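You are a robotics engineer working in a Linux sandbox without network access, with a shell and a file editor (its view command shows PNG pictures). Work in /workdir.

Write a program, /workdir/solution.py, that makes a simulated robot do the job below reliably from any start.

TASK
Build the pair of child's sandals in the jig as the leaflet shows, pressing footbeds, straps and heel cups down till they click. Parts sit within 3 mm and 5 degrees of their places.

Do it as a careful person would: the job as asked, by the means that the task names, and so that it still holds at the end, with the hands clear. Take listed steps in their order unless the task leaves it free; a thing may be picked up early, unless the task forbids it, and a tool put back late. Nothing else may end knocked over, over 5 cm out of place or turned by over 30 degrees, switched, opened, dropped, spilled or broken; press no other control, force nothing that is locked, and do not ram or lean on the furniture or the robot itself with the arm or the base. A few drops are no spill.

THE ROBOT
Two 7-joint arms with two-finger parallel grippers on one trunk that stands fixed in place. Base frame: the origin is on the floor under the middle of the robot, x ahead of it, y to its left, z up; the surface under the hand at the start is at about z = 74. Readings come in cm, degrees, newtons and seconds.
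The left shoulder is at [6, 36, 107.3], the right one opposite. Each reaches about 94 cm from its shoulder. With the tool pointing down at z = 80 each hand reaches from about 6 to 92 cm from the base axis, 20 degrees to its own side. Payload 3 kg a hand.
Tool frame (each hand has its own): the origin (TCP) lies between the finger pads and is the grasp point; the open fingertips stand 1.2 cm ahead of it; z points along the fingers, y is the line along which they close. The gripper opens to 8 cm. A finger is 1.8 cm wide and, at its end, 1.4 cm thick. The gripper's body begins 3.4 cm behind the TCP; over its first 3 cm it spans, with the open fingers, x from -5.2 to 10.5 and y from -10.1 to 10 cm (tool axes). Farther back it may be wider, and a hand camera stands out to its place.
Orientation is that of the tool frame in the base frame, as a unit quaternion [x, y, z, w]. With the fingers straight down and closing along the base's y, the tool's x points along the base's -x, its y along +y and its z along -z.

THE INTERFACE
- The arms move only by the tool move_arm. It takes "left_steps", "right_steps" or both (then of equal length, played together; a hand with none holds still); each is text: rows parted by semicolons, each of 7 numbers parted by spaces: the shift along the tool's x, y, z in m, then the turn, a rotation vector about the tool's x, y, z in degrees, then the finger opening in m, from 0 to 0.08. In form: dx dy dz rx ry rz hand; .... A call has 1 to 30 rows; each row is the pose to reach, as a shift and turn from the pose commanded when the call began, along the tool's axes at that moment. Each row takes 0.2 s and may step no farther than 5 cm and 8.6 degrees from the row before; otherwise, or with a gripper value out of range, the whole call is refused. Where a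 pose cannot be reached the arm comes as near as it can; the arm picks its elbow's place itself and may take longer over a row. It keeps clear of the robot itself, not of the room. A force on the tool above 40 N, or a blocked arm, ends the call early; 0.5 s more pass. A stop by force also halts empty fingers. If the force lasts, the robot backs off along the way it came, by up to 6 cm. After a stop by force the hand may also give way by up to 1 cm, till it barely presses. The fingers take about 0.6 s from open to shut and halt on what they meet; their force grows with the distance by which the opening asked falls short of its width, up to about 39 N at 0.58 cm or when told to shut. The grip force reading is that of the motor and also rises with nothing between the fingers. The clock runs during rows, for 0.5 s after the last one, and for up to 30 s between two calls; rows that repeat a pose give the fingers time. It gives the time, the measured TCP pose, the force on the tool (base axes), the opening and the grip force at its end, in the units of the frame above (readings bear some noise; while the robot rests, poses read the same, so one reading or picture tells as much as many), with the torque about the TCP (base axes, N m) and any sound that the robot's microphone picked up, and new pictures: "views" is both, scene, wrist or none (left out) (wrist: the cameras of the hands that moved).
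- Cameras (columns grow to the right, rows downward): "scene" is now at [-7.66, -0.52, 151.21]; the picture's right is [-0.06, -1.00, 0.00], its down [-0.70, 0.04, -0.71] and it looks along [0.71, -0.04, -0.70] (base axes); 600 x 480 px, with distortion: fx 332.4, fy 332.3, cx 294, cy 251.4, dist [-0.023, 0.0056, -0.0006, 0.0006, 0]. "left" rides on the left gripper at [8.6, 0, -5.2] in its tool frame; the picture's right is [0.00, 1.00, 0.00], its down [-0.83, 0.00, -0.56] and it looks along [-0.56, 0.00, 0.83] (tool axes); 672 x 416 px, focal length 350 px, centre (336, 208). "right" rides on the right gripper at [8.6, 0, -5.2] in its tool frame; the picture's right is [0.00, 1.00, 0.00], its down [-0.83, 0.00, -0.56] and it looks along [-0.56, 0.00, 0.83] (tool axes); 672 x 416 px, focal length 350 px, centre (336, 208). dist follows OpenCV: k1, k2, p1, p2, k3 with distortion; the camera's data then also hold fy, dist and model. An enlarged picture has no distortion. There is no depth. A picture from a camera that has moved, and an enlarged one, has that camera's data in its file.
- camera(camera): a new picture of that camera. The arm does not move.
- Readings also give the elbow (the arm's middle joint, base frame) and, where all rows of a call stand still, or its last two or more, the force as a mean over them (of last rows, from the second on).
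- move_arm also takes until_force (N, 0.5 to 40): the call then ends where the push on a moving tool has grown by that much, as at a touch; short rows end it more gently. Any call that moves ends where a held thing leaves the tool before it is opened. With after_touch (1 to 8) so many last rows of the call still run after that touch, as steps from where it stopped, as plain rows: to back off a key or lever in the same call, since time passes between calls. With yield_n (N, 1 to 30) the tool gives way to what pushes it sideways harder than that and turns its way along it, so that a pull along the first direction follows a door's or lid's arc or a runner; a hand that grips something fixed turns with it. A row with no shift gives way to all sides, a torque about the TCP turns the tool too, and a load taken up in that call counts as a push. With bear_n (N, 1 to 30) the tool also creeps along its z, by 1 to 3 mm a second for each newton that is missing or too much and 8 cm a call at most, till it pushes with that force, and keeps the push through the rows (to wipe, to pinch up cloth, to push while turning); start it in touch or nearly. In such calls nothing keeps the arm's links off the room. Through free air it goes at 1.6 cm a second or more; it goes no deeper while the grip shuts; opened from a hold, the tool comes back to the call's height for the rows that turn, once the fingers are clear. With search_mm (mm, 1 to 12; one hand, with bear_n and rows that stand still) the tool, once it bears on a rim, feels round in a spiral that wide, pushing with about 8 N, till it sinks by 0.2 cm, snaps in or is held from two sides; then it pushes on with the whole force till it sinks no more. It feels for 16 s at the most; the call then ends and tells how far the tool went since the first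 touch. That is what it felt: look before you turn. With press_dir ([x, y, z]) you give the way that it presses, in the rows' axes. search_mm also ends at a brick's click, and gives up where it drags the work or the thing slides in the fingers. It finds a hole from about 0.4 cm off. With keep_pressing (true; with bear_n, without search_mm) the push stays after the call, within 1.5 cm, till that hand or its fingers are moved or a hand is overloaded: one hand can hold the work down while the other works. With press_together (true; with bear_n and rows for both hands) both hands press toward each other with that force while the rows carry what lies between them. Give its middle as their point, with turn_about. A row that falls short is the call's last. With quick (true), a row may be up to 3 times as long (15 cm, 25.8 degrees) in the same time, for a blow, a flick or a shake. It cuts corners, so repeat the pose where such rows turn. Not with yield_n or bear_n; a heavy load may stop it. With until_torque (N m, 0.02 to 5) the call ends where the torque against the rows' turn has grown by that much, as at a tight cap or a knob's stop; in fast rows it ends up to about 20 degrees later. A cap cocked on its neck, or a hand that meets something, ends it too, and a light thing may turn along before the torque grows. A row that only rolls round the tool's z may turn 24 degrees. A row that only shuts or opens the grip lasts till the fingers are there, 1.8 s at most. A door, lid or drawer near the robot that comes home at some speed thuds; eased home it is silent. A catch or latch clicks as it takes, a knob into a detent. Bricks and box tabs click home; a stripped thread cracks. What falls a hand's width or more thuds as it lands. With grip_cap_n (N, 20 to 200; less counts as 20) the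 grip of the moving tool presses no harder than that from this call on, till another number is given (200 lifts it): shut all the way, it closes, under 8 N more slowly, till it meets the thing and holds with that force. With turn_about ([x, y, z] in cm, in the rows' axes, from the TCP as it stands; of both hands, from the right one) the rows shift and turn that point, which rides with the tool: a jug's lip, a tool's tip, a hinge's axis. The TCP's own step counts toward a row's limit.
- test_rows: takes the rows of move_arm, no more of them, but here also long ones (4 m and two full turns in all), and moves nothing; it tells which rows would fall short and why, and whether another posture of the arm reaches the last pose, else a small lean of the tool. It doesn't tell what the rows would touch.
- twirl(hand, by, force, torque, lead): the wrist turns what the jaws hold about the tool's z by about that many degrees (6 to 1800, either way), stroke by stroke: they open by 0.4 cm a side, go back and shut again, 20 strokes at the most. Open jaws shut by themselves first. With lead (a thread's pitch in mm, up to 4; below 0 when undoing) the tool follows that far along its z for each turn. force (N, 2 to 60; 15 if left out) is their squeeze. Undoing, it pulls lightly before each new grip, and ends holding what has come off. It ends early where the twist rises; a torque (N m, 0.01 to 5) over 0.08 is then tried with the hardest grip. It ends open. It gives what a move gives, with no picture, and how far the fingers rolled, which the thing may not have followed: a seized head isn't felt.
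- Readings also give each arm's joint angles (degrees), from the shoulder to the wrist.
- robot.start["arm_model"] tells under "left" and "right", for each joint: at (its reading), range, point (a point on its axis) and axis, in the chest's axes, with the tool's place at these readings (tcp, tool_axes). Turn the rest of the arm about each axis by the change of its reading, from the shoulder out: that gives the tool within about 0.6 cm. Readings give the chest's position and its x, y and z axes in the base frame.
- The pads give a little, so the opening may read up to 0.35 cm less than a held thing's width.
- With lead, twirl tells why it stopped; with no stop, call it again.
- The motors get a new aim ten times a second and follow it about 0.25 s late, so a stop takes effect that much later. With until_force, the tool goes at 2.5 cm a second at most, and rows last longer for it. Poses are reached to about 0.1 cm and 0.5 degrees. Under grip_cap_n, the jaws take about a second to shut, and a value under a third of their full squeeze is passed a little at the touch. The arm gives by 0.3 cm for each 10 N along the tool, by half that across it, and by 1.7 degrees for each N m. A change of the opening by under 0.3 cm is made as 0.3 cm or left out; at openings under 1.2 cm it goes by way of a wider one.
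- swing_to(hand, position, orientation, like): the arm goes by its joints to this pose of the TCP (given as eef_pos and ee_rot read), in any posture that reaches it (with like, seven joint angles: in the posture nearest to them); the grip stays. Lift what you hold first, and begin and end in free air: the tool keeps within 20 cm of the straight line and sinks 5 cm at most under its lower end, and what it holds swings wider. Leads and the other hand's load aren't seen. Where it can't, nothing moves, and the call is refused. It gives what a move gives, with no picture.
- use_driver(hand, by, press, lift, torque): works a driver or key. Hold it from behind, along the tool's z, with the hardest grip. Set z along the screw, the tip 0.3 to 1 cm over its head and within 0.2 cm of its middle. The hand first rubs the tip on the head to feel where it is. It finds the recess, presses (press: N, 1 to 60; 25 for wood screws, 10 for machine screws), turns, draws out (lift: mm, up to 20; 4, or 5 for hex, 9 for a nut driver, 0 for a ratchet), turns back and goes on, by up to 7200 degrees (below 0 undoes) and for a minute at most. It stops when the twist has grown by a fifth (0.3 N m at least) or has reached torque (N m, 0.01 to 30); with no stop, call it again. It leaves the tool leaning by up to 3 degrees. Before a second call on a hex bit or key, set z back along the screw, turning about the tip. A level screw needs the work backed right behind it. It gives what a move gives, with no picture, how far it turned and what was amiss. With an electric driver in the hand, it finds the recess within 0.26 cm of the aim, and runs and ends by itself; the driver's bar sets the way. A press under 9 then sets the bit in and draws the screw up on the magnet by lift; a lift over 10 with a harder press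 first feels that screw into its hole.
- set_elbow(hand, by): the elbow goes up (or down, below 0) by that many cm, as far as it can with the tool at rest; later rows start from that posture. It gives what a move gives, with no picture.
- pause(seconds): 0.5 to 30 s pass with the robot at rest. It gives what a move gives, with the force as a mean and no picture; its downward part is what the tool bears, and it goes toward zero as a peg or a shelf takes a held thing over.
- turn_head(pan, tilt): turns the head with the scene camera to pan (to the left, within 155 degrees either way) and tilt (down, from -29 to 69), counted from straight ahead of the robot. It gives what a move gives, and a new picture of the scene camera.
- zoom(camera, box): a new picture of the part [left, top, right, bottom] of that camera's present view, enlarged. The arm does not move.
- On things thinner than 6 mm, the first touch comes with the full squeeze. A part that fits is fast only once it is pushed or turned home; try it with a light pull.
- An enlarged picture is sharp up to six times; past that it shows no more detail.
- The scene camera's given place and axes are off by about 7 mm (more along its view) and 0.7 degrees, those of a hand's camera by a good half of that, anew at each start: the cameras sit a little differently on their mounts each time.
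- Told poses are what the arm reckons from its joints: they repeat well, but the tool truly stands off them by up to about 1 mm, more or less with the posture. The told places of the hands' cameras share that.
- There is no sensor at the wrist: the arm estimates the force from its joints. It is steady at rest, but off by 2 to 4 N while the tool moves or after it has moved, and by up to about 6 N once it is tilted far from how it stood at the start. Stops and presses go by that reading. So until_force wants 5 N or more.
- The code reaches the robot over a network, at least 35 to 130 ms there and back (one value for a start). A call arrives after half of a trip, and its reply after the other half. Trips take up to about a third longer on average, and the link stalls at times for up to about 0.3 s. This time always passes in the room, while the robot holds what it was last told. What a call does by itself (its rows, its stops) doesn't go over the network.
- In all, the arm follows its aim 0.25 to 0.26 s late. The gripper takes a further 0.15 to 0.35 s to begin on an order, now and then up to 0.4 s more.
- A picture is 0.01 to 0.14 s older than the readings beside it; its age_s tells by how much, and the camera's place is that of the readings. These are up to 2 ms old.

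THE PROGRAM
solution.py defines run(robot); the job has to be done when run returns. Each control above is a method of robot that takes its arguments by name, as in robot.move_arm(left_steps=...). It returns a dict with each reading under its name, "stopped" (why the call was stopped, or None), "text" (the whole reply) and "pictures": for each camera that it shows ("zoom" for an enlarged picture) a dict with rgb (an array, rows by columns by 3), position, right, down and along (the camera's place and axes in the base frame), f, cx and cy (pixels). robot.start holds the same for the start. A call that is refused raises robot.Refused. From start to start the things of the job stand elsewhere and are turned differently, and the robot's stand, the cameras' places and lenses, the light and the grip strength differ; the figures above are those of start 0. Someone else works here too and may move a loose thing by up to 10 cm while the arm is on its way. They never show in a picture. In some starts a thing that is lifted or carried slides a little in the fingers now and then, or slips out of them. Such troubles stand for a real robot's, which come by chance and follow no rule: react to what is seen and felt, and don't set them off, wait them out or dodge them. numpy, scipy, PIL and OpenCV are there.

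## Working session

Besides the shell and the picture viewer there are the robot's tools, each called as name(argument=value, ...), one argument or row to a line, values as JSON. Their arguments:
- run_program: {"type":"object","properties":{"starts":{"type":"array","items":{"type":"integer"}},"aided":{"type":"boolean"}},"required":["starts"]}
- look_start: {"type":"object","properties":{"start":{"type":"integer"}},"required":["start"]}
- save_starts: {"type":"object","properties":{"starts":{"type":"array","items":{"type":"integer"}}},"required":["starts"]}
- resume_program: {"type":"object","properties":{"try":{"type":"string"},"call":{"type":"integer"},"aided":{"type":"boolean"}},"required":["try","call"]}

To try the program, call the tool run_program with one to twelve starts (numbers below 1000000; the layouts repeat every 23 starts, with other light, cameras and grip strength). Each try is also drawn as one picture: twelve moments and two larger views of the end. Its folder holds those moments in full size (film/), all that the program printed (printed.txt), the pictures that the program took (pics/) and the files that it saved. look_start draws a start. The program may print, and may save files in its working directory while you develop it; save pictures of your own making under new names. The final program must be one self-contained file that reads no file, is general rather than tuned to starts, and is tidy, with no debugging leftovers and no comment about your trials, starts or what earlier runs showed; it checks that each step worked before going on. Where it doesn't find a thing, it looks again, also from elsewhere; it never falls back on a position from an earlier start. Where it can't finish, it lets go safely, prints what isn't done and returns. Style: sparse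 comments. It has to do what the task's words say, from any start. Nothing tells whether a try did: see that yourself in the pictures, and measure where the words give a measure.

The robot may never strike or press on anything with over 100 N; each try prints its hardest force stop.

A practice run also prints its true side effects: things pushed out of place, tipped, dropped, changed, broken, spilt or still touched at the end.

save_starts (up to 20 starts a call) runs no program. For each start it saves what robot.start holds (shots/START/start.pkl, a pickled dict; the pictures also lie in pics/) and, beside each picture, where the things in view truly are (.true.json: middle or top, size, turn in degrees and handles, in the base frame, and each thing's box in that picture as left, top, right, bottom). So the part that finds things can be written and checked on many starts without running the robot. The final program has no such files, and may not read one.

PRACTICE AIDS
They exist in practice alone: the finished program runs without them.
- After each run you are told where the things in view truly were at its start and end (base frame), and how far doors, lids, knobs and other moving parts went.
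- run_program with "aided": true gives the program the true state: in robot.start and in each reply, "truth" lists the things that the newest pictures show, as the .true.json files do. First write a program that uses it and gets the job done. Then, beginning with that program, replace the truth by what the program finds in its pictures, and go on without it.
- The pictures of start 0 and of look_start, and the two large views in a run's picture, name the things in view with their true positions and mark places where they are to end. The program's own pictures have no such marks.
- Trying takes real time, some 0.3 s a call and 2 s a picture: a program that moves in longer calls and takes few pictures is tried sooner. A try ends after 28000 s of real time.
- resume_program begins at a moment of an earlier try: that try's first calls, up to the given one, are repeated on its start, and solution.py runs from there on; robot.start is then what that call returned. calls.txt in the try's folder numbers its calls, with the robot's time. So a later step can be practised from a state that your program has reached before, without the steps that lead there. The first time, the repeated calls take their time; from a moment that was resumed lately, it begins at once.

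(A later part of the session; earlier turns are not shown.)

```bash
cd /workdir && sed -n 1130,1480p dev/core.py
```

```text
        tools = poses @ grip
        least = lean_cost(-tools[:, 2, 2]) + (0 if source is None else turn_cost(source, poses))
        for i in np.argsort(least):
            if least[i] >= best[0]:
                break
            cost = least[i] + arm.strain(tools[i])
            if cost < best[0]:
                tips, body = apply(tools[i], finger_points(opening, width)), apply(tools[i], BODY)
                room = self.side_room(body)
                if room > 0 and relief.gap(tips, 0.2) > 0.1 and relief.gap(body, 0.6) > 0.4:
                    cost += 3 * (relief.gap(tips, 0.6) < 0.1) + 3 * (relief.gap(body, 1.6) < 0.9) + max(0, 4 - room)
                    cost += sum(4 for bad in arm.shunned if np.dot(apart(tools[i], bad), (1, 0.2)) < 1.9)
                    best = min(best, (cost, poses[i]), key=lambda pair: pair[0])
        return best

    def easiest(self, arm, poses):
        """That one of the poses to which the hand can best bring what it holds, if there is any."""
        held = arm.held
        return self.stance(arm, self.relief(), poses, inv(held.pose), held.width, held.width + 0.6, held.source)[1]

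    def plan(self, thing, goals, relief, firmly=False, ways=GRIPS):
        """The cheapest hand and grip that take the part to one of the goals."""
        best = NO_PLAN
        sources, goals = (np.array([pose @ turn for pose in poses for turn in thing.shape.turns])
                          for poses in ([thing.pose], goals))
        costs, holds, widths, firm = ways[thing.shape]
        costs = np.where(firm | (not firmly), costs, np.inf)
        least = costs + sum(lean_cost(-holds[:, :3, 2] @ poses[:, 2, :3].T).min(1) for poses in (sources, goals))
        for i in np.argsort(least):
            for arm, play in product(self.arms, (1.4, 0.6)):
                cost = costs[i] + 3 * (play < 1)
                if least[i] + 3 * (play < 1) < best.cost:
                    first, start = self.stance(arm, relief, sources, holds[i], widths[i], widths[i] + play)
                    if cost + first < best.cost:
                        second, end = self.stance(arm, relief, goals, holds[i], widths[i], widths[i] + 0.6, start)
                        if cost + first + second < best.cost:
                            best = Plan(cost + first + second, arm, holds[i], widths[i], widths[i] + play, start, end)
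            if least[i] >= best.cost:
                break
        return best

    def stopovers(self, shape, relief, margin=2.4):
        """Free places among the parts' first places, best those that both hands reach."""
        spots = []
        for x, y in product(np.arange(54, 82, 2.0), np.arange(-40, 41, 2.0)):
            pose = frame(x, y, self.floor, heading(self.jig.pose))
            if cv2.pointPolygonTest(self.field, (x, y), True) > shape.radius / 2 - 2:
                if relief.gap(apply(pose, level(shape.points[::3, :2], 0)), margin) > -0.1:
                    spots.append((max(arm.stretch(raised(pose, 2) @ DOWN) for arm in self.arms), x, y, pose))
        chosen = []
        for _, _, _, pose in sorted(spots, key=lambda spot: spot[:3]):
            if len(chosen) < 8 and all(apart(pose, other)[0] > 4.5 for other in chosen):
                chosen.append(pose)
        return chosen

    def route(self, index, side, thing, relief):
        """The cheapest way to the seat: its cost, its first leg and whether that leg is the only one."""
        goal = self.seat(index, side)
        direct = self.plan(thing, [goal], relief, True)
        best = (direct.cost, direct, True)
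        for spot in self.stopovers(thing.shape, relief) if direct.cost > 16 else ():
            first = self.plan(thing, [spot], relief)
            if first.cost + 10 < best[0]:
                cost = first.cost + 10 + self.plan(Thing(thing.shape, spot), [goal], relief, True).cost
                if cost < best[0]:
                    best = (cost, first, False)
        return best

    def righting(self, thing):
        """A move to a free place that leaves the part as near to upright as a hand can turn it."""
        relief = self.relief(thing)
        spots = self.stopovers(thing.shape, relief)
        for left in 0, 5, 10, 20, 35, 70, 90, 110:
            if spots and (left == 0 or left < slant(thing.pose) - 20):
                poses = [spot @ frame(yaw=yaw) @ pitch(angle)
                         for spot, yaw, angle in product(spots[::2], range(0, 360, 90), {left, -left})]
                plan = self.plan(thing, self.grounded(thing.shape, poses), relief)
                if plan.arm:
                    return plan
        if not spots or thing.shape not in PINCHES:
            return NO_PLAN
        # Pinched by its wall, it can at least be laid square in free room.
        square = frame(yaw=90 - heading(thing.pose @ frame(yaw=90))) @ frame(*-thing.middle) @ thing.pose
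        poses = [spot @ frame(yaw=yaw) @ square for spot, yaw in product(spots, (0, 180))]
        return self.plan(thing, self.grounded(thing.shape, poses), self.relief(), ways=PINCHES)

    def grounded(self, shape, poses):
        return [raised(pose, self.floor + 0.3 - apply(pose, shape.points)[:, 2].min()) for pose in poses]

    def pairs(self, index):
        """Which part may go to which foot. Of two that look alike, the left foot tries the left strap or near cup."""
        sides, things = self.open_sides(index), self.lying(index)
        if STEPS[index].depth == TAB and len(sides) == len(things) == 2:
            if index in self.waiting:
                place, side = self.waiting[index]
                return list(zip((side, -side), sorted(things, key=lambda thing: norm(thing.middle - place))))
            order = (0, -1, 0) if things[0].shape in STRAPS else (1, 0, 0)
            return list(zip(FEET, sorted(things, key=lambda thing: thing.middle @ order)))
        return [(side, thing) for side in sides for thing in things if thing.shape is STEPS[index].shapes[side]]

    def choose(self, index):
        """The foot and the part to do next: one that has fallen, else so that its mate is not hemmed in."""
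        pairs, ways = self.pairs(index), []
        if not pairs:
            raise Trouble("%s was not found" % title(*self.undone()[0]))

        def mates(side, thing):
            return [other for foot, other in pairs if foot != side and other is not thing]

        for side, thing in [pair for pair in pairs if self.fallen(pair[1])] or pairs:
            cost, plan, direct = self.route(index, side, thing, self.relief(thing))
            if cost < min([way[0] for way in ways], default=np.inf):
                seated = [Thing(thing.shape, self.seat(index, side))]
                cost += min([100] + [self.route(index, -side, mate, self.relief(mate, extra=seated))[0]
                                     for mate in mates(side, thing) if not self.fallen(mate)])
            ways.append((cost, side, thing, plan, direct))
        _, side, thing, plan, direct = min(ways, key=lambda way: way[0])
        for mate in mates(side, thing):
            self.waiting[index] = (mate.middle, -side)
        return (side, thing, plan, direct) if plan.arm else (side, thing, self.righting(thing), False)

    # ---- handling

    def pick(self, thing, plan):
        arm, shape, fallen = plan.arm, thing.shape, self.fallen(thing)

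        def grasp_at(pose):
            pose = min((pose @ turn for turn in shape.turns), key=lambda turned: apart(turned, plan.source)[1])
            if shape is PAD:
                pose = frame(*pose[:3, 3] - plan.source[:3, 3]) @ plan.source
            return pose @ plan.grip

        self.use(arm)
        self.travel(arm, raised(grasp_at(thing.pose), 10), 8)
        seen = [t for t in self.observe(arm.look()) if t.shape is shape and norm(t.middle - thing.middle) < 1.5]
        if not seen and thing not in self.loose:
            raise Trouble("the %s is not where it was" % shape.name)
        thing, hover = (seen or [thing])[0], max(3, np.ptp(thing.points[:, 2]))
        grasp = grasp_at(thing.pose)
        if self.relief(thing).gap(apply(grasp, np.vstack([finger_points(plan.opening, plan.width), BODY])), 0) < 0:
            raise Trouble("the %s is hemmed in" % shape.name)
        thing.quality = 0
        arm.move(raised(grasp, hover), opening=plan.opening)
        shot = self.apart_from(arm.look(padded(thing.points, 1.2)), shape, self.placed.values())
        spread = (0.15, 0.15, 0.15, 1, 1, 1) if fallen else (0.3, 0.3, 0.05, 0.15, 0.15, 2)
        found = fit([shot], shape, thing.pose, spread, 0.5)
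        dbg("pick", shape.name, arm.name, pp(found.pose), found.quality)  #DBG
        if found.quality < (0.4 if fallen else 0.68):
            raise Trouble("the %s does not lie as it seemed to" % shape.name)
        thing.pose = found.pose if fallen else upright(found.pose, self.floor)
        grasp = grasp_at(thing.pose)
        arm.move(raised(grasp, hover - 0.6))
        if arm.feel(grasp, 7, 0.4) and arm.pose[2, 3] > grasp[2, 3] + 0.35:
            raise Trouble("the fingers met something beside the %s" % shape.name)
        arm.grip(0)
        width = 0 if plan.width == WALL_ROOM else plan.width
        if width and not 0.3 < arm.width / width < 1.35:
            arm.grip(plan.opening)
            raise Trouble("the fingers did not get the %s" % shape.name)
        self.loose.remove(thing)
        source = grasp @ inv(plan.grip)
        arm.held = Load(shape, inv(arm.pose) @ source, width, source)
        arm.held.pose[1, 3] = inv(plan.grip)[1, 3]
        self.measure_grip(arm, arm.look(thing.points))
        arm.move(raised(grasp, 2.5), step=1.0)

    def measure_grip(self, arm, shot):
        """Sees how far the squeeze has shifted the part between the fingers."""
        held, shape = arm.held, arm.held.shape
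        pose, pivot = arm.pose @ held.pose, frame(*arm.pose[:3, 3], heading(arm.pose))
        squeeze, leeway = (held.squeeze(arm), 0.02), (0.3 if shape.flat else 0.1 if shape is HEEL_CUP else 0.02)
        found = fit([shot], shape, pose, (leeway, 0.1, 0.02, 0.05, 0.2, 1.5), 0.4, pivot, squeeze)
        shifts = [frame(x) for x in (0, 0.6, -0.6)]
        found = refit([shot], shape, pose, found, shifts, (0.4, 0.1, 0.03, 0.2, 2, 2), pivot, squeeze)
        dbg("  gripped", untwist(inv(arm.pose) @ found.pose @ inv(held.pose)), found.quality, arm.width, found.squeeze - squeeze[0])  #DBG
        if found.quality > 0.45:
            held.pose, held.bias = inv(arm.pose) @ found.pose, found.squeeze - squeeze[0]

    def check_grip(self, arm, shots, wide=True):
        """Sees how the part sits in the fingers; returns how well that fits the pictures."""
        held = arm.held
        if not arm.holding():
            raise Trouble("the %s has slipped out" % held.shape.name)
        pose, squeeze = arm.pose @ held.pose, held.squeeze(arm)
        spread = (0.02, 0.05, 0.02, 0.1, 0.3, 0.7) if len(shots) == 1 else (0.3, 0.1, 0.3, 0.5, 4, 1)
        found = first = fit(shots, held.shape, pose, spread, 0.12, arm.pose, (squeeze, 0.015))
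        dbg("  grip", len(shots), untwist(inv(arm.pose) @ first.pose @ inv(held.pose)), first.quality, first.support, arm.width, first.squeeze - squeeze, _n[0])  #DBG
        if held.shape.flat and len(shots) == 1:
            spread = (0.2, 0.05, 0.05, 0.2, 1, 1)
            found = refit(shots, held.shape, pose, first, [np.eye(4)], spread, arm.pose, (squeeze, 0.015))
            if found is not first: dbg("  shifted", untwist(inv(arm.pose) @ found.pose @ inv(held.pose)), found.quality)  #DBG
        if wide:
            spread = (0.4, 0.05, 0.4, 0.5, 8, 1)
            found = refit(shots, held.shape, pose, first, SLIDES, spread, arm.pose, (squeeze, 0.003))
            if found is not first: dbg("SLID", held.shape.name, untwist(inv(arm.pose) @ found.pose @ inv(held.pose)), first.quality, found.quality, _n[0])  #DBG
            if found.quality < 0.55:
                raise Trouble("the %s is not in the fingers as it should be" % held.shape.name)
        if wide or found.quality > 0.7:
            held.pose = inv(arm.pose) @ found.pose
        return found.quality

    def sidelong(self, helper, arm, held):
        """A pose from which the helper sees the held part past the hand that holds it."""
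        hand, ways = apply(arm.pose, HAND), []
        foot = arm.held.points[held.shape.points[:, 2] < 1.6]
        for tilt, turn in (25, 55), (36, 55), (46, 55), (25, 35), (30, 95):
            yaw = heading(self.jig.pose) + turn * arm.side
            for distance in range(30, 60, 2):
                tool = self.viewpoint(helper, held.pose[:3, 3], distance, yaw, tilt, 0)
                if cdist(apply(tool, HAND), hand).min() > 10.5:
                    break
            share = hidden(foot, (inv(arm.pose) @ tool @ CAMERA)[:3, 3])
            ways.append((share + 0.02 * len(ways) + (helper.strain(tool) > 20), tool))
            if ways[-1][0] < 0.25:
                break
        dbg("  sidelong", [way[0] for way in ways], distance)  #DBG
        return min(ways, key=lambda way: way[0])[1]

    def side_view(self, arm, key):
        """A picture of the held part from the other hand, set right by the part that lies under it."""
        helper, held = self.arms[arm.side > 0], Thing(arm.held.shape, arm.pose @ arm.held.pose)
        base, tool = self.placed.get(key, self.jig), self.sidelong(helper, arm, held)
        helper.raise_elbow()
        if norm(helper.pose[:3, 3] - helper.rest) < 2:
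            helper.move(tool_pose(helper.pose[:3, 3] + [0, 4 * arm.side, 0], lean_and_spin(tool)[1], 20), opening=8)
        self.travel(helper, tool, 8)
        under = [] if base is self.jig else [padded(self.seat(*key)[None, :3, 3], 5)]
        shot = helper.look(np.vstack([held.points, *under]))
        parts = [apply(arm.pose, piece) for piece in fingers(arm.width)]
        parts.sort(key=lambda piece: piece[:, 1].mean() * arm.side)
        shot.blind |= shot.cover(parts[:2] + [apply(arm.pose, piece) for piece in PALM], 0.2 * shot.scale(held.middle))
        clear = shot.without([held, *self.above(key)])
        clear.blind |= clear.cover(parts[2:], 5)
        found = fit([clear], base.shape, base.pose, (0.2, 0.2, 0.2, 0.05, 0.05, 0.1), 0.5)
        dbg("  side", untwist(inv(base.pose) @ found.pose), found.quality)  #DBG
        if found.quality > 0.5:
            shot.view = shot.view @ found.pose @ inv(base.pose)
        return shot.without([thing for thing in self.placed.values() if thing.shape.colour == held.shape.colour])

    def above(self, key):
        """The placed parts that may hide the one with this key."""
        return [thing for (index, _), thing in self.placed.items() if key[0] is None or index > key[0]]

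    def check_base(self, index, side, shot):
        """Sees where the part lies that takes this step's part."""
        key = (STEPS[index].base, side)
        base = self.placed.get(key, self.jig)
        shot = shot.without(self.above(key))
        found = fit([shot], base.shape, base.pose, (0.15, 0.15, 0.02, 0.05, 0.05, 0.5), 0.3)
        dbg("  base", base.shape.name, untwist(inv(base.pose) @ found.pose), found.quality)  #DBG
        if found.quality < 0.3:
            raise Trouble("the %s is not where it was" % base.shape.name)
        if found.quality > 0.55:
            base.pose = upright(found.pose, base.pose[2, 3])

    def release(self, arm, thing):
        """Lets go of the thing, with the fingers as wide as there is room, and lifts the hand."""
        width, relief = max(arm.held.width, arm.width), self.relief(thing)
        plays = [play for play in (1.0, 1.6)
                 if relief.gap(apply(arm.pose, finger_points(width + play, width + 1)), 0.2) > -0.2]
        arm.grip(width + max(plays, default=0.6))
        arm.held = None
        arm.withdraw()

    def set_down(self, arm, spot):
        """Lowers the part till it meets the table."""
        held = arm.held
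        self.travel(arm, raised(spot @ inv(held.pose), 3.5))
        sure = self.check_grip(arm, [arm.look(apply(arm.pose, held.points))], False) > 0.7
        tool, thing = spot @ inv(held.pose), Thing(held.shape, spot)
        if sure:
            arm.move(raised(tool, 1.3))
        arm.feel(raised(tool, -0.9), 5, 0.15)
        thing.quality = float(not self.fallen(thing))
        self.loose.append(thing)
        self.release(arm, thing)

    def hover(self, arm, index, side, turn, doubt=False):
        """Carries the part to just above its seat and takes the measure of both."""
        step, held = STEPS[index], arm.held
        # A footbed would hide its outsole, so it waits beside it for the first look.
        covers = held.shape in KINDS[BED]

        def inspect(base, doubt):
            arm.steady()
            shot = arm.look(np.vstack([apply(arm.pose, held.points), padded(self.seat(index, side)[None, :3, 3], 3.5)]))
            doubt |= self.check_grip(arm, [shot], False) < 0.7
            if base:
                self.check_base(index, side, shot.without([Thing(held.shape, arm.pose @ held.pose)]))
            if doubt:
                self.check_grip(arm, [shot, self.side_view(arm, (step.base, side))])

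        aside = frame(*self.jig.pose[:3, 1] * 6.5 * arm.side * covers)
        self.travel(arm, aside @ raised(self.seat(index, side) @ turn @ inv(held.pose), step.depth + 2 + 1.5 * covers))
        # A strap shows little but its edge to the hand that holds it.
        doubt |= held.shape in STRAPS
        inspect(True, doubt)
        low = raised(self.seat(index, side) @ turn @ inv(held.pose), step.depth + 0.8)
        arm.move(raised(low, max(0, arm.aim[2, 3] - low[2, 3])), low, step=1.8)
        inspect(not held.shape.flat, doubt)
        self.park(self.arms[arm.side > 0])

    def insert(self, arm, index, side, turn):
        """Puts the part into its seat; returns the foot that got it."""
        step, held = STEPS[index], arm.held

        def pinched():
            return step.depth == TAB and arm.width < 0.85 * held.width

        def stuck():
            return arm.clicks == clicks and arm.pose[2, 3] - tool[2, 3] > 0.55 * step.depth

        self.hover(arm, index, side, turn)
        if pinched() and len(self.open_sides(index)) == 2 and not self.swapped[index]:
            # Its tabs are too close together for these slots, so its mate gets this foot.
            self.swapped[index], side = True, -side
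            dbg("SWAP", held.shape.name)  #DBG
            if index in self.waiting:
                self.waiting[index] = (self.waiting[index][0], -side)
            if self.easiest(arm, [self.seat(index, side) @ turn]) is None:
                raise Trouble("the %s has to change hands" % held.shape.name)
            self.hover(arm, index, side, turn)
        tool = self.seat(index, side) @ turn @ inv(held.pose)

        def report(word):  #DBG
            dbg("  " + word, untwist(inv(self.seat(index, side)) @ arm.pose @ held.pose @ inv(turn)), arm.force)  #DBG

        arm.play([raised(tool, step.depth + 0.5)] * 2)
        tool = frame(*(tool[:2, 3] - arm.pose[:2, 3]) * 0.6) @ tool
        arm.play([raised(tool, step.depth + 0.18)] * 2)
        clicks = arm.clicks
        arm.feel(raised(tool, -0.6), 8, 0.12)
        report("in")  #DBG
        if step.base is not None and not pinched():
            if stuck():
                arm.feel(raised(tool, -0.8), 13, 0.12)
                report("again")  #DBG
            if stuck():
                arm.bear([arm.aim] * 2, 12, search_mm=4)
                report("SEARCHED")  #DBG
                tool = frame(*arm.pose[:2, 3] - tool[:2, 3]) @ tool
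            if not arm.holding():
                raise Trouble("the %s has slipped out" % held.shape.name)
            if stuck():
                raise Trouble("the %s would not go in" % held.shape.name)
            if step.presses and arm.clicks == clicks:
                arm.grip(0, 200)
                arm.push_home(tool, (18, 27))
            if arm.clicks > clicks:
                self.done.add((index, side))
                # Pressing drags the sandal against the jig's pins.
```

```bash
cd /workdir && sed -n 1480,1790p dev/core.py
```

```text
                # Pressing drags the sandal against the jig's pins.
                middle = self.home(index, side) @ turn @ inv(held.pose)
                arm.play([frame(*np.clip(middle[:2, 3] - arm.pose[:2, 3], -0.2, 0.2)) @ arm.aim] * 2)
                report("centred")  #DBG
        self.placed[index, side] = Thing(held.shape, self.seat(index, side))
        self.release(arm, self.placed[index, side])
        return side

    def fingertips(self, spot, opening, relief, favourite=None):
        """The best hand and tool pose for the fingertips to bear on the spot."""
        ways = []
        for arm, tilt, spin in product(self.arms, range(0, 51, 5), (0, 180)):
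            grip = pitch(-tilt) @ tool_pose((0.7 * (tilt > 0), 0, 1.2), spin=spin)
            cost = self.stance(arm, relief, [spot], grip, opening, opening)[0] + (tilt / 8) ** 2
            ways.append((cost + 8 * (arm is not favourite) + apart(arm.pose, spot @ grip)[1] / 90, arm, spot @ grip))
        cost, arm, tool = min(ways, key=lambda way: way[0])
        if cost == np.inf:
            raise Trouble("the fingertips have no room")
        self.use(arm)
        arm.grip(opening)
        self.travel(arm, raised(tool, 2))
        arm.move(raised(tool, 1))
        return arm, tool

    def press(self, arm, index, side):
        """Pushes the part home with the fingertips."""
        thing = self.placed[index, side]
        for x, opening in STEPS[index].presses:
            arm, tool = self.fingertips(thing.pose @ frame(x, 0, thing.shape.height), opening, self.relief(thing), arm)
            clicks = arm.clicks
            arm.feel(raised(tool, -0.8), 8, 0.12)
            dbg("PRESS", thing.shape.name, untwist(inv(tool) @ arm.pose))  #DBG
            if arm.clicks == clicks and abs(arm.pose[2, 3] - tool[2, 3]) < 0.6:
                arm.push_home(tool, (20, 27, 32))
            if arm.clicks > clicks:
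                self.done.add((index, side))
            arm.withdraw()
            if arm.clicks > clicks:
                break

    def drag(self, thing):
        """Pulls a part that no hand can take toward free room, with the fingertips on its top."""
        relief, points = self.relief(thing), apply(thing.pose, np.vstack(thing.shape.pieces))
        top = points[points[:, 2] > points[:, 2].max() - 0.15]
        spot = top[norm(top - thing.middle, axis=1).argmin()]
        ways = []
        for yaw in range(0, 360, 20):
            way = frame(yaw=yaw)[:3, 0]
            rubs = sum(max(0, -relief.gap(points[::3] + far * way + [0, 0, 0.1], 0.2)) for far in (1, 2, 3, 4, 5))
            ways.append((rubs + 0.1 * norm(thing.middle[:2] + 4 * way[:2] - (60, np.sign(spot[1]) * 22)), way))
        way = min(ways, key=lambda pair: pair[0])[1]
        thing.quality = 0
        dbg("DRAG", thing.shape.name, spot, way)  #DBG
        arm, tool = self.fingertips(frame(*spot, heading(self.jig.pose)), 0, relief)
        arm.shunned.append(tool)
        arm.feel(raised(tool, -0.6), 5, 0.12)
        arm.bear(arm.line(arm.aim, frame(*4 * way) @ arm.aim, 0.3), 5)
        thing.pose = frame(*3 * way) @ thing.pose
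        arm.withdraw()

    def sits(self, shot, index, side):
        """Whether the picture shows the part in its seat."""
        step, thing = STEPS[index], self.placed[index, side]
        shape = thing.shape if thing.shape.flat else thing.shape.above(step.depth)
        shot = shot.without(self.above((index, side)))
        seat = self.seat(index, side)
        found = fit([shot], shape, seat, (0.2, 0.2, 0.1 if step.presses else 0.03, 0.5, 0.5, 2), 0.4)
        miss = untwist(inv(seat) @ found.pose)
        dbg("sits", shape.name, side, miss, found.quality)  #DBG
        thing.pose = upright(found.pose, seat[2, 3]) if shape.flat and found.quality > 0.55 else seat
        return found.quality > 0.5 and norm(miss[:2]) < 0.3 and miss[2] < 0.45 and abs(miss[5]) < 4

    def verify(self, arm, index, side):
        """Looks at the part just put in."""
        thing = self.placed[index, side]
        shot = arm.look(padded(thing.points, 2))
        if thing.shape not in KINDS[BED]:
            self.check_base(index, side, shot)
        if not self.sits(shot, index, side):
            raise Trouble("%s is not seen in its seat" % title(index, side))
        self.secure(arm, index, side)

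    def secure(self, arm, index, side):
        """Presses a part in its seat home, if it needs that, and takes it back if it does not click."""
        if not STEPS[index].presses:
            self.done.add((index, side))
        if (index, side) not in self.done:
            self.press(arm, index, side)
        if (index, side) not in self.done:
            self.take_back(index, side)
            raise Trouble("%s did not click" % title(index, side))

    def take_back(self, index, side):
        """Counts the part, and those that lie on it, as loose again."""
        for other, step in enumerate(STEPS):
            if index in (other, step.base) and (other, side) in self.placed:
                thing = self.placed.pop((other, side))
                self.done.discard((other, side))
                self.loose.append(Thing(thing.shape, thing.pose, 0))

    def put_aside(self, arm):
        held = arm.held
        self.use(arm)
        arm.move(raised(arm.pose, 2), step=1.5)
        spots = [spot @ turn for spot in self.stopovers(held.shape, self.relief()) for turn in held.shape.turns]
        spot = self.easiest(arm, spots)
        spot = held.source if spot is None else spot
        try:
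            self.set_down(arm, spot)
        except self.troubles:
            arm.shunned.append(spot @ inv(held.pose))
            raise

    def wipe(self, arm):
        """Feels for a part that clings to a finger and rubs it off on a free piece of the table."""
        for way in ((-3, 0), (0, -3), (3, 0), (0, 3)) * 2:
            arm.grip(0)
            if arm.width < 0.5:
                break
            self.use(arm)
            relief, grip = self.relief(), tool_pose((0, 0, 1.5))
            spots = self.stopovers(HEEL_CUP, relief, 6) or self.stopovers(HEEL_CUP, relief, 4)
            poses = [spot @ frame(yaw=yaw) for spot, yaw in product(spots, (0, 180))]
            _, spot = self.stance(arm, relief, poses, grip, 0, 8, arm.pose @ DOWN)
            if spot is None:
                break
            dbg("WIPE", arm.name, arm.width, spot[:3, 3], _n[0])  #DBG
            self.travel(arm, raised(spot @ grip, 4))
            arm.grip(8)
            if arm.feel(spot @ grip, 5):
                arm.bear([arm.aim] * 3 + arm.line(arm.aim, arm.aim @ frame(*way), 0.3), 13)
            arm.withdraw()
        arm.grip(8)

    def recover(self):
        """Empties the hands and lifts them."""
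        for arm in self.arms:
            for _ in range(3):
                with suppress(*self.troubles):
                    if arm.holding():
                        arm.steady()
                    if arm.holding():
                        self.put_aside(arm)
            with suppress(*self.troubles):
                if arm.holding():
                    arm.feel(raised(arm.aim, self.floor + 1.2 - arm.aim[2, 3]), 5)
                    self.release(arm, None)
                if arm.pose[2, 3] < self.floor + 12:
                    arm.move(raised(arm.pose, self.floor + 13 - arm.pose[2, 3]), step=1.5)
            arm.held = None
        for arm in self.arms:
            with suppress(*self.troubles):
                self.wipe(arm)

    def shift_sandal(self, side, pose):
        """Notes that the footbed, and all that is joined to it, lies at that pose."""
        change = pose @ inv(self.placed[BED, side].pose)
        for (_, foot), thing in self.placed.items():
            if foot == side:
                thing.pose = change @ thing.pose

    def unseated(self, side, shots):
        """Finds the sandal by its footbed; tells whether it has left its place between the pins."""
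        bed, home = self.placed[BED, side], self.home(BED, side)
        others = [thing for key, thing in self.placed.items() if key[0] >= BED and thing is not bed]
        shots = [shot.without(others) for shot in shots]
        found = first = fit(shots, bed.shape, home, (0.2, 0.2, 0.05, 0.3, 0.3, 1), 0.4)
        for yaw in 0, -5, 5:
            wide = fit(shots, bed.shape, home @ frame(0, 0, 0.4, yaw), (1, 1, 0.5, 6, 4, 6), 1.0)
            wide = fit(shots, bed.shape, wide.pose, (0.5, 0.5, 0.3, 4, 2, 3), 0.45)
            if wide.support > max(1.2 * first.support, found.support):
                found = wide
        dbg("sandal", side, untwist(inv(home) @ found.pose), first.quality, found.quality, _n[0])  #DBG
        if found.quality < 0.4:
            return False
        astray = norm(apply(found.pose, bed.shape.points) - apply(home, bed.shape.points), axis=1).max() > 0.5
        self.shift_sandal(side, found.pose if astray else upright(found.pose, home[2, 3]))
        return astray

    def reseat(self, side):
        """Lifts the sandal by its footbed and sets it between the pins again."""
        bed, home = self.placed[BED, side], self.home(BED, side)
        sole = [self.placed[index, side] for index in range(BED + 1)]
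        plan = self.plan(bed, [home], self.relief(*sole))
        if not plan.arm:
            raise Trouble("no hand can take the %s sandal" % FEET[side])
        arm, grasp, goal = plan.arm, bed.pose @ plan.grip, home @ plan.grip
        dbg("RESEAT", side, arm.name, pp(plan.grip), _n[0])  #DBG
        arm.shunned.append(grasp)
        self.use(arm)
        self.travel(arm, raised(grasp, 5), plan.opening)
        arm.feel(grasp, 7, 0.4)
        arm.grip(0)
        try:
            arm.move(raised(grasp, 1), raised(goal, 1.5), step=0.5)
            arm.feel(raised(goal, -0.6), 8, 0.12)
        finally:
            arm.grip(plan.opening)
        arm.withdraw()

    def audit(self, last):
        """Looks over the jig from three sides and puts right what is amiss after that step."""
        self.survey(last)
        arm, shots = self.arms[1], []
        self.use(arm)
        for yaw, tilt, spin in (0, 20, 180), (-30, 0, 0), (30, 0, 0):
            with suppress(*self.troubles):
                self.view_from(arm, self.jig.pose[:3, 3] + [0, 0, 2], 24, heading(self.jig.pose) + yaw, tilt, spin)
                shots.append(arm.look(self.jig.points).without(self.loose))
        if not shots:
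            raise Trouble("the jig could not be looked at")
        self.doubtful = [(BED, side) for side in FEET if (BED, side) in self.done and self.unseated(side, shots)]
        for _, side in self.doubtful:
            self.reseat(side)
            raise Trouble("the %s sandal had left its place" % FEET[side])
        for index, side in sorted(self.placed):
            if (index, side) not in self.placed or index < BED and (BED, side) in self.placed:
                continue
            if any(self.sits(shot, index, side) for shot in shots):
                self.secure(None, index, side)
            elif STEPS[index].presses and (index, side) in self.done:
                self.doubtful.append((index, side))
            else:
                self.take_back(index, side)
        dbg("AUDIT", self.doubtful, self.undone()[:2])  #DBG

    def advance(self, index):
        """Brings one part of this step into its seat, or nearer to it."""
        self.survey(index)
        side, thing, plan, direct = self.choose(index)
        if not plan.arm:
            self.drag(thing)
            return
        dbg("PLAN", thing.shape.name, side, plan.cost, direct, plan.arm.name, pp(plan.grip)[[0, 2, 4, 5]], plan.opening, _n[0])  #DBG
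        if slant(plan.goal) > 1 or self.fallen(thing): dbg("RIGHTING", slant(thing.pose), slant(plan.goal), direct)  #DBG
        turn = inv(self.seat(index, side)) @ plan.goal
        try:
            self.pick(thing, plan)
            if direct:
                self.verify(plan.arm, index, self.insert(plan.arm, index, side, turn))
            else:
                self.set_down(plan.arm, plan.goal)
        except self.troubles:
            plan.arm.shunned.append(plan.source @ plan.grip)
            raise

    def prepare(self):
        self.find_jig()
        self.floor = np.mean([self.calibrate(arm) for arm in self.arms[::-1]])
        self.jig.pose = upright(self.jig.pose, self.floor + BOARD)
        shots = [self.overview(*lookout) for lookout in LOOKOUTS[:3]]
        self.find_leaflet(shots)
        for shot in shots:
            self.observe(shot)
        for index in range(len(STEPS)):
            self.survey(index)
        for t in self.loose: dbg("   .", t.shape.name, t.middle, heading(t.pose), t.quality)  #DBG
        self.field = cv2.convexHull(np.vstack([t.points[:, :2] for t in [self.jig, *self.loose]]).astype(np.float32))

    def undone(self):
        return [key for key in product(range(len(STEPS)), FEET) if key not in self.done]

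    def attempt(self, action, *arguments):
        """Tells whether the action worked; if not, the hands are emptied and lifted."""
        try:
            action(*arguments)
        except self.troubles as trouble:
            dbg("TROUBLE", trouble, _n[0])  #DBG
            print("Setback:", trouble)
            self.recover()
            return False
        return True

    def build(self):
        self.prepare()
        tries = Counter()
        while self.undone():
            index, side = self.undone()[0]
            tries[index] += 1 if self.lying(index) else 4
            if tries[index] > 24:
                raise Trouble("%s took too many tries" % title(index, side))
            worked = self.attempt(self.advance, index)
            if self.placed and not (worked and self.undone()):
                for _ in range(4):
                    if self.attempt(self.audit, index):
                        break

    def finish(self):
        self.recover()
        for arm in self.arms:
            self.park(arm)


def run(robot):
    job = Job(robot)
    for stage in job.build, job.finish:
        try:
            stage()
        except Exception as error:
            if not isinstance(error, job.troubles): traceback.print_exc(file=sys.stdout)  #DBG
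            print("Stopped:", error)
    for key in job.undone():
        print("Not done:", title(*key))
    for key in job.doubtful:
        print("Clicked, but not seen in its seat:", title(*key))
```

```bash
cd /workdir && cut -c1-190 runs/033_start49/log.txt | sed -n 18,140p
```

```text
PLAN left outsole 1 0.75 True left [-1.5, 1.42, 0.0, 180.0] 7.23 39
pick left outsole left [67.16, 31.29, 74.02, 0.04, 0.08, -3.32] 0.95
  gripped [-0.07, 0.05, -0.02, -0.01, -0.02, -0.21] 0.94 4.24 -0.02
  grip 1 [0.02, 0.0, -0.04, -0.03, 0.06, 0.1] 0.82 20.3 4.2 -0.0 52
  base jig [-0.03, 0.0, 0.05, 0.02, 0.12, 0.12] 0.93
  grip 1 [0.02, 0.03, -0.0, -0.01, -0.04, -0.05] 0.85 21.0 4.2 -0.0 55
     [58] stopped in row 12 (left hand): force
  in [0.06, 0.0, 0.08, -0.06, 0.02, 0.21] [1.2, 0.6, -0.3]
  base jig [0.04, 0.02, 0.02, 0.1, 0.06, -0.1] 0.94
sits left outsole 1 [0.01, -0.06, 0.04, 0.07, 0.06, 0.15] 0.96
PLAN right outsole -1 5.13 True left [-2.53, 1.49, 5.0, 180.0] 7.05 61
pick right outsole left [65.71, 18.34, 74.04, 0.0, 0.04, 5.31] 0.95
  gripped [-0.03, 0.02, -0.01, 0.08, -0.01, 0.8] 0.95 4.2 -0.02
  grip 1 [0.02, -0.01, 0.01, 0.07, -0.17, 0.34] 0.93 20.8 4.12 0.01 73
  base jig [-0.0, -0.01, 0.08, -0.11, 0.05, -0.15] 0.95
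  grip 1 [-0.03, 0.05, -0.01, 0.07, 0.14, -0.05] 0.92 20.4 4.12 0.01 76
     [79] stopped in row 11 (left hand): force
  in [0.04, -0.05, 0.04, -0.11, -0.16, 0.04] [0.1, 0.5, 1.4]
  base jig [-0.02, -0.04, 0.07, 0.05, -0.04, 0.07] 0.98
sits right outsole -1 [0.03, -0.05, 0.09, 0.04, 0.0, 0.58] 0.96
PLAN heel pad 1 0.06 True left [0.0, 1.82, 0.0, 180.0] 3.4 82
pick heel pad left [58.27, 41.15, 74.04, -0.02, -0.04, 0.23] 1.0
  gripped [0.02, 0.02, -0.04, 0.0, -0.12, 0.21] 0.98 1.83 0.03
  grip 1 [-0.01, -0.0, 0.02, 0.0, 0.09, -0.03] 1.0 3.96 1.83 -0.01 94
  base left outsole [0.03, -0.02, -0.01, 0.04, 0.01, -0.07] 1.0
  grip 1 [-0.01, 0.01, 0.01, 0.01, 0.09, -0.18] 0.94 3.8 1.83 -0.01 97
  base left outsole [0.01, -0.02, -0.02, 0.04, 0.0, -0.07] 0.97
     [100] stopped in row 8 (left hand): force
  in [0.03, -0.04, -0.15, -0.05, 0.1, -0.02] [0.0, 0.0, 2.7]
  base left outsole [-0.01, 0.02, -0.02, 0.03, 0.0, 0.15] 1.0
sits heel pad 1 [0.0, 0.04, 0.02, -0.36, -0.0, -0.09] 0.71
PLAN heel pad -1 0.16 True left [0.0, 1.82, 0.0, 180.0] 3.4 103
pick heel pad left [80.48, 43.29, 74.04, 0.02, -0.01, -2.88] 1.0
  gripped [-0.02, 0.03, -0.07, 0.0, -0.13, 0.04] 1.0 1.85 0.02
     [113] stopped in row 7 (left hand): the held thing left the tool; the commanded pose is now the measured one
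TROUBLE stopped in row 7 (left hand): the held thing left the tool 113
EXAMINED heel pad [79.34, 41.32, 74.49] 3 heel pad [79.3, 41.32, 74.03, 0.24, -3.18, -176.19] 1.0 130
sits right outsole -1 [-0.08, -0.1, 0.05, -1.12, 0.07, 0.59] 0.99
sits left outsole 1 [-0.1, -0.12, 0.06, 1.29, 0.22, 0.26] 1.0
sits heel pad 1 [-0.03, 0.01, -0.05, -0.21, -0.15, -0.4] 0.61
AUDIT [] [(1, -1), (2, 1)]
PLAN heel pad -1 0.08 True left [0.0, 1.82, 0.0, 180.0] 3.4 140
pick heel pad left [79.36, 41.3, 74.06, 0.01, -0.02, -3.48] 1.0
  gripped [0.02, 0.02, -0.08, -0.0, -0.22, 0.17] 0.99 1.83 0.03
  grip 1 [-0.02, -0.0, 0.02, 0.0, 0.12, -0.1] 1.0 3.78 1.83 -0.02 153
  base right outsole [0.15, 0.01, 0.01, 0.01, 0.0, -0.09] 0.99
  grip 1 [-0.01, -0.01, 0.0, 0.0, 0.04, -0.02] 1.0 3.93 1.83 -0.01 156
  base right outsole [-0.01, -0.02, 0.0, 0.0, 0.01, -0.02] 0.95
     [159] stopped in row 7 (left hand): force
  in [0.01, 0.04, 0.03, -0.13, 0.09, 0.18] [1.1, 0.0, 1.8]
  base right outsole [0.0, 0.05, 0.03, -0.03, 0.0, 0.11] 0.99
sits heel pad -1 [0.02, 0.04, 0.02, -0.36, -0.05, 0.67] 0.74
PLAN left footbed 1 5.26 True right [-1.55, 1.59, 10.0, 180.0] 7.23 162
pick left footbed right [72.45, -13.35, 73.98, -0.0, 0.14, 1.44] 0.94
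  gripped [-0.05, 0.09, 0.01, 0.06, 0.18, 0.34] 0.93 5.1 -0.02
DROP left footbed [73.95, -1.96, 80.04] 173
TROUBLE test drop 176
EXAMINED left footbed [73.73, -2.03, 76.15] 3 left footbed [73.97, -2.06, 76.78, -0.36, 3.18, 4.58] 0.97 192
sits right outsole -1 [-0.08, 0.1, 0.01, -0.32, -0.26, -1.31] 0.99
sits left outsole 1 [-0.09, -0.12, 0.07, 1.44, 0.23, 0.24] 1.0
sits heel pad -1 [0.0, 0.0, 0.0, 0.0, 0.0, -0.0] 0.0
sits heel pad -1 [0.0, 0.0, 0.0, 0.0, 0.0, -0.0] 0.0
sits heel pad -1 [0.0, 0.0, 0.0, 0.0, 0.0, -0.0] 0.0
sits heel pad 1 [-0.03, 0.01, -0.04, -0.03, -0.21, -0.42] 0.65
AUDIT [] [(1, -1), (2, 1)]
EXAMINED heel pad [69.77, -2.23, 76.19] 0 207
EXAMINED heel pad [70.43, -2.34, 75.49] 0 223
TROUBLE the right heel pad was not found 238
EXAMINED heel pad [70.41, -2.35, 75.49] 0 258
sits right outsole -1 [-0.1, 0.12, 0.01, -0.39, -0.36, -1.54] 1.0
sits left outsole 1 [-0.11, -0.12, 0.07, 1.43, 0.22, 0.25] 1.0
sits heel pad 1 [-0.04, 0.01, -0.04, -0.0, -0.18, -0.27] 0.66
AUDIT [] [(1, -1), (2, 1)]
EXAMINED heel pad [70.45, -2.36, 75.49] 0 300
TROUBLE the right heel pad was not found 317
EXAMINED heel pad [70.43, -2.31, 75.49] 0 339
sits right outsole -1 [-0.09, 0.11, 0.01, -0.36, -0.36, -1.34] 1.0
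sits left outsole 1 [-0.09, -0.11, 0.06, 1.26, 0.19, 0.2] 1.0
sits heel pad 1 [-0.03, 0.01, -0.05, -0.29, -0.16, -0.41] 0.62
AUDIT [] [(1, -1), (2, 1)]
EXAMINED heel pad [70.43, -2.34, 75.49] 0 380
TROUBLE the right heel pad was not found 395
EXAMINED heel pad [70.46, -2.34, 75.49] 0 415
sits right outsole -1 [-0.05, 0.08, 0.01, -0.35, -0.3, -0.81] 0.99
sits left outsole 1 [-0.07, -0.09, 0.08, 1.38, 0.24, 0.23] 1.0
sits heel pad 1 [-0.04, 0.01, -0.04, -0.09, -0.11, -0.33] 0.6
AUDIT [] [(1, -1), (2, 1)]
EXAMINED heel pad [70.42, -2.36, 75.49] 0 461
TROUBLE the right heel pad was not found 476
EXAMINED heel pad [70.42, -2.36, 75.49] 0 495
sits right outsole -1 [-0.08, 0.05, 0.01, -0.33, -0.29, -0.8] 1.0
sits left outsole 1 [-0.1, -0.11, 0.08, 1.38, 0.19, 0.23] 1.0
sits heel pad 1 [-0.04, 0.01, -0.04, -0.08, -0.19, -0.4] 0.65
AUDIT [] [(1, -1), (2, 1)]
EXAMINED heel pad [70.44, -2.36, 75.49] 0 535
TROUBLE the right heel pad was not found 550
EXAMINED heel pad [70.44, -2.35, 75.49] 0 569
sits right outsole -1 [-0.09, 0.13, 0.01, -0.35, -0.26, -1.72] 0.99
sits left outsole 1 [-0.1, -0.12, 0.07, 1.35, 0.25, 0.24] 1.0
sits heel pad 1 [-0.03, 0.01, -0.04, -0.09, -0.15, -0.36] 0.65
AUDIT [] [(1, -1), (2, 1)]
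EXAMINED heel pad [70.46, -2.33, 75.49] 0 609
TROUBLE the right heel pad was not found 624
EXAMINED heel pad [70.44, -2.34, 75.49] 0 644
sits right outsole -1 [-0.09, 0.03, 0.01, -0.3, -0.28, -0.57] 1.0
sits left outsole 1 [-0.11, -0.12, 0.07, 1.34, 0.23, 0.22] 1.0
sits heel pad 1 [-0.03, 0.01, -0.04, -0.13, -0.26, -0.75] 0.65
AUDIT [] [(1, -1), (2, 1)]
```

```bash
cd /workdir && cat dev/inject.py; cat runs/033_start48/printed.txt | head -40
```

```text
import random
_play=Arm.play; _state={}
def _dropping(self,poses,**options):
    if not _state: _state.update(rng=random.Random(str(self.robot.start['right_eef_pos'])+str(self.robot.start['pictures']['left']['rgb'].sum())),left=3,kinds=set())
    rng=_state['rng']
    if self.holding() and self.opening==0 and not options and len(poses)>7 and _state['left'] and self.held.shape.colour not in _state['kinds'] and rng.random()<0.28:
        _state['left']-=1; _state['kinds'].add(self.held.shape.colour); k=rng.randrange(2,len(poses))
        stop=_play(self,poses[:k])
        if stop: return stop
        dbg('DROP',self.held.shape.name,(self.pose@self.held.pose)[:3,3],_n[0])
        self.opening=min(8,self.held.width+1); _play(self,[poses[k-1]]*3); _play(self,self.line(self.aim,raised(self.aim,5))); self.opening=0; _play(self,[self.aim]*4)
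        return 'test drop'
    return _play(self,poses,**options)
Arm.play=_dropping
DROP left outsole [63.0, 25.3, 79.6] 66
Setback: test drop
DROP heel pad [70.0, 3.6, 77.8] 137
Setback: test drop
Setback: the heel pad would not go in
Setback: the heel pad does not lie as it seemed to
Setback: the heel pad would not go in
Setback: the left heel pad is not seen in its seat
DROP right footbed [76.0, -16.3, 80.6] 708
Setback: test drop
DRAG right footbed [75.2, -13.6, 75.3] [-0.9, -0.3, 0.0]
cpu 101 calls 979
```

```bash
cd /workdir && cut -c1-200 runs/033_start48/log.txt | sed -n '/DROP heel pad/,/DROP right footbed/p' | head -150
```

```text
DROP heel pad [69.98, 3.63, 77.81] 137
TROUBLE test drop 140
EXAMINED heel pad [69.75, 3.97, 75.59] 1 174
sits right outsole -1 [-0.08, -0.01, 0.02, -0.93, -0.23, -0.52] 0.99
sits left outsole 1 [0.03, 0.08, 0.03, 0.9, -0.18, -0.3] 0.97
AUDIT [] [(1, 1), (1, -1)]
EXAMINED heel pad [69.76, 3.95, 75.59] 1 218
PLAN heel pad 1 0.05 True left [0.0, 1.82, 0.0, -0.0] 3.4 220
pick heel pad left [66.64, 34.96, 74.06, -0.04, -0.01, 2.78] 0.99
  gripped [-0.02, 0.0, -0.05, -0.0, -0.08, 0.27] 0.98 1.84 0.02
  grip 1 [0.02, 0.01, 0.03, -0.0, 0.08, 0.13] 0.98 4.01 1.84 -0.02 233
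  base left outsole [-0.06, 0.07, 0.0, 0.03, 0.02, -0.04] 0.98
  grip 1 [-0.0, 0.0, 0.0, -0.0, -0.0, 0.0] 0.0 0.0 1.87 0.0 236
  base left outsole [0.0, -0.01, -0.06, 0.09, -0.01, 0.04] 0.99
  sidelong [np.float64(0.0)] 36
  side [0.06, -0.08, 0.03, -0.02, -0.01, -0.01] 0.98
  grip 2 [-0.01, 0.02, -0.28, 0.24, 0.02, -0.07] 0.7 6.13 1.87 -0.01 239
     [243] stopped in row 1 (left hand): force
  in [0.03, -0.1, 1.57, -0.45, -0.27, 0.11] [0.2, 2.4, 1.2]
     [244] stopped in row 7 (left hand): force
  again [-0.0, 0.04, 1.55, -0.03, -0.04, 0.11] [-2.7, 3.8, 6.1]
     [245] the left tool went since the first touch: [-0.03, 0.01, 0.02] | stopped in row 2 (left hand): the force on the tool passed its limit at 40 N (the readings are from after the stop); the comm
  SEARCHED [-0.05, 0.04, 1.53, -0.11, 0.04, 0.11] [-0.1, 1.5, 2.5]
TROUBLE the heel pad would not go in 245
  grip 1 [-0.03, 0.0, 0.03, 0.0, 0.29, 0.06] 1.0 3.65 1.87 -0.02 249
     [251] stopped in row 11 (left hand): force
     [252] stopped in row 1 (left hand): the force on the tool passed its limit at 40 N (the readings are from after the stop); the commanded pose is now the measured one
EXAMINED heel pad [69.86, 3.86, 75.59] 1 291
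sits right outsole -1 [-0.07, 0.03, 0.03, -0.9, -0.26, -0.54] 1.0
sits left outsole 1 [0.09, 0.06, 0.03, 0.75, -0.11, -0.07] 0.96
AUDIT [] [(1, 1), (1, -1)]
EXAMINED heel pad [69.85, 3.83, 75.59] 1 336
PLAN heel pad 1 0.03 True left [0.0, 1.82, 0.0, 180.0] 3.4 339
pick heel pad left [54.14, 14.07, 74.09, 0.0, 0.0, -4.46] 0.0
TROUBLE the heel pad does not lie as it seemed to 343
EXAMINED heel pad [54.14, 14.07, 74.89] 0 355
EXAMINED heel pad [60.98, 18.1, 74.59] 3 heel pad [60.98, 18.08, 74.06, 0.01, 2.77, 140.2] 1.0 367
EXAMINED heel pad [60.96, 18.15, 74.59] 3 heel pad [61.0, 18.09, 74.1, -0.35, -1.76, -6.45] 0.91 390
EXAMINED heel pad [69.85, 3.84, 75.59] 1 403
sits right outsole -1 [-0.07, 0.01, 0.03, -0.88, -0.32, -0.49] 0.99
sits left outsole 1 [0.09, 0.04, 0.03, 0.8, -0.08, -0.04] 0.96
AUDIT [] [(1, 1), (1, -1)]
EXAMINED heel pad [60.94, 18.15, 74.59] 3 heel pad [60.96, 18.09, 74.08, -0.43, 1.0, 76.26] 0.92 444
EXAMINED heel pad [69.84, 3.83, 75.59] 1 457
EXAMINED heel pad [86.85, -31.1, 75.59] 0 469
PLAN heel pad 1 0.02 True left [0.0, 1.82, 0.0, 180.0] 3.4 469
pick heel pad left [60.97, 18.13, 74.08, -0.04, -0.04, -5.61] 0.98
  gripped [-0.0, 0.02, -0.01, -0.0, -0.03, -0.13] 0.94 1.84 0.02
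  grip 1 [0.0, 0.0, -0.0, 0.0, 0.0, -0.0] 0.0 0.0 1.84 0.0 483
  base left outsole [-0.06, 0.05, 0.01, 0.02, 0.02, -0.05] 0.98
  sidelong [np.float64(0.0)] 36
  side [0.02, -0.11, 0.04, -0.06, -0.04, 0.04] 0.94
  grip 2 [-0.04, -0.0, -0.01, 0.17, -0.35, 0.52] 0.93 8.62 1.84 -0.0 486
  grip 1 [0.0, -0.0, 0.0, 0.0, 0.0, 0.0] 0.0 0.0 1.84 0.0 489
  base left outsole [-0.02, 0.0, -0.07, 0.09, -0.01, 0.02] 0.99
  sidelong [np.float64(0.0)] 36
  side [0.02, -0.08, -0.04, -0.07, -0.03, 0.03] 0.96
  grip 2 [0.04, 0.01, -0.27, 0.39, 0.54, -0.24] 0.78 6.62 1.84 -0.0 491
     [495] stopped in row 2 (left hand): the force on the tool passed its limit at 53 N (the readings are from after the stop); the commanded pose is now the measured one
  in [0.1, -0.03, 1.43, -0.03, -0.09, -0.1] [-0.4, 2.7, 2.8]
     [496] stopped in row 7 (left hand): force
  again [0.09, -0.04, 1.54, -0.03, -0.09, -0.1] [-2.0, 2.0, 5.5]
     [497] the left tool went since the first touch: [-0.01, 0.09, -0.01] | stopped in row 2 (left hand): the force on the tool passed its limit at 40 N (the readings are from after the stop); the com
  SEARCHED [0.07, 0.06, 1.49, 0.05, -0.01, -0.1] [-0.7, 1.4, 0.4]
TROUBLE the heel pad would not go in 497
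  grip 1 [-0.04, -0.0, -0.02, -0.0, 0.06, -0.08] 1.0 3.61 1.84 -0.0 501
     [503] stopped in row 11 (left hand): force
     [504] stopped in row 1 (left hand): the force on the tool passed its limit at 40 N (the readings are from after the stop); the commanded pose is now the measured one
EXAMINED heel pad [69.87, 3.7, 75.59] 1 542
EXAMINED heel pad [85.36, -31.56, 75.59] 0 553
sits right outsole -1 [-0.06, 0.01, 0.04, -0.91, -0.25, -0.49] 1.0
sits left outsole 1 [0.1, -0.03, 0.05, 0.76, -0.06, 0.76] 0.96
AUDIT [] [(1, 1), (1, -1)]
EXAMINED heel pad [70.4, 2.6, 75.59] 0 583
PLAN heel pad 1 0.03 True right [0.0, 1.82, 0.0, -0.0] 3.4 599
pick heel pad right [60.14, 10.01, 74.19, 0.02, -0.02, -2.14] 1.0
  gripped [-0.0, -0.01, -0.01, 0.0, 0.0, -0.06] 0.78 1.84 0.02
  grip 1 [-0.01, 0.0, -0.03, -0.0, -0.18, -0.07] 1.0 4.05 1.84 -0.01 613
  base left outsole [-0.07, 0.06, 0.0, -0.02, 0.01, 0.12] 0.97
  grip 1 [0.0, -0.0, 0.0, 0.0, 0.0, -0.0] 0.0 0.0 1.84 0.0 616
  base left outsole [-0.04, -0.0, -0.08, -0.09, -0.0, -0.14] 0.99
  sidelong [np.float64(0.0)] 36
  side [-0.02, 0.04, -0.11, 0.04, -0.03, -0.06] 0.98
  grip 2 [0.07, 0.15, 0.07, -0.18, 3.83, 0.05] 0.21 2.27 1.84 -0.0 620
SLID heel pad [0.09, 0.03, 1.0, -0.02, -1.83, -0.08] 0.21 0.63 620
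     [624] stopped in row 8 (right hand): force
  in [0.09, 0.12, 0.23, 0.15, 0.2, 0.18] [-0.4, -0.7, 1.1]
     [625] stopped in row 6 (right hand): force
  again [0.05, 0.07, 0.19, 0.22, 0.11, 0.18] [-0.1, -0.6, 4.7]
  base left outsole [0.01, -0.03, 0.0, 0.0, -0.0, -0.07] 0.98
sits heel pad 1 [0.04, -0.01, -0.01, 0.2, -0.23, 0.57] 0.43
TROUBLE the left heel pad is not seen in its seat 628
EXAMINED heel pad [69.94, 3.64, 78.38] 2 heel pad [69.96, 3.63, 77.07, 0.31, -0.25, 94.57] 0.9 643
sits right outsole -1 [-0.08, 0.01, 0.03, -0.9, -0.26, -0.49] 1.0
sits left outsole 1 [0.03, -0.02, 0.03, 0.76, -0.11, 0.63] 1.0
sits heel pad 1 [0.0, 0.0, 0.0, 0.0, 0.0, 0.0] 0.0
sits heel pad 1 [0.0, 0.0, 0.0, 0.0, 0.0, 0.0] 0.0
sits heel pad 1 [-0.02, -0.03, -0.0, 0.02, 0.04, -0.48] 1.0
AUDIT [] [(1, -1), (2, 1)]
PLAN heel pad -1 0.05 True right [0.0, 1.82, 0.0, -0.0] 3.4 653
RIGHTING 0.39 0.0 True
pick heel pad right [69.96, 3.71, 76.99, -0.42, -0.29, 94.58] 0.93
  gripped [0.07, -0.01, -0.08, -0.0, -0.28, -0.05] 0.96 1.84 0.04
  grip 1 [0.01, -0.04, -0.03, 0.01, -0.23, 0.05] 0.89 3.46 1.84 -0.0 665
  base right outsole [-0.01, 0.04, -0.0, -0.04, 0.01, 0.12] 0.98
  grip 1 [-0.01, 0.04, -0.0, 0.01, 0.0, 0.1] 1.0 4.02 1.84 -0.0 668
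  base right outsole [-0.03, 0.04, -0.01, -0.03, 0.0, 0.04] 0.97
     [671] stopped in row 10 (right hand): force
  in [0.03, 0.05, -0.15, 0.17, -0.03, 0.13] [-0.6, -0.9, 0.2]
  base right outsole [0.0, -0.07, -0.02, -0.03, -0.01, -0.1] 0.99
sits heel pad -1 [-0.02, -0.04, 0.02, 0.42, 0.18, -0.9] 0.88
PLAN left footbed 1 1.72 True right [-1.53, 1.52, 5.0, 180.0] 7.23 674
pick left footbed right [69.64, -18.99, 74.11, -0.0, 0.02, -3.31] 0.96
  gripped [0.02, 0.02, -0.01, -0.01, 0.02, -0.09] 0.93 5.08 -0.03
  grip 1 [0.01, -0.02, -0.0, 0.0, 0.0, 0.03] 0.92 42.8 5.08 -0.0 686
  base left outsole [-0.05, 0.02, 0.02, 0.01, 0.03, 0.05] 0.9
  grip 1 [-0.07, 0.06, -0.0, 0.06, 0.06, 0.03] 0.89 44.3 5.9 -0.0 689
     [692] stopped in row 13 (right hand): force
  in [0.06, 0.04, 0.15, -0.22, -0.02, 0.1] [-2.3, -2.2, -1.1]
     [694] heard: snap | stopped in row 12 (right hand): force
  pressed 18 [0.03, 0.07, 0.05] [-2.7, -1.3, -1.3]
  centred [0.0, 0.01, 0.06, 0.23, -0.28, -0.11] [-0.4, 0.8, -1.5]
sits left footbed 1 [-0.02, -0.06, 0.01, -0.11, -0.1, -0.44] 0.95
PLAN right footbed -1 0.67 True right [-1.5, 1.45, 0.0, 180.0] 7.23 698
pick right footbed right [74.47, -28.85, 74.11, -0.05, 0.03, 10.74] 0.95
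  gripped [0.0, -0.03, 0.01, 0.01, 0.02, 0.06] 0.93 5.11 -0.03
DROP right footbed [76.0, -16.34, 80.58] 708
```

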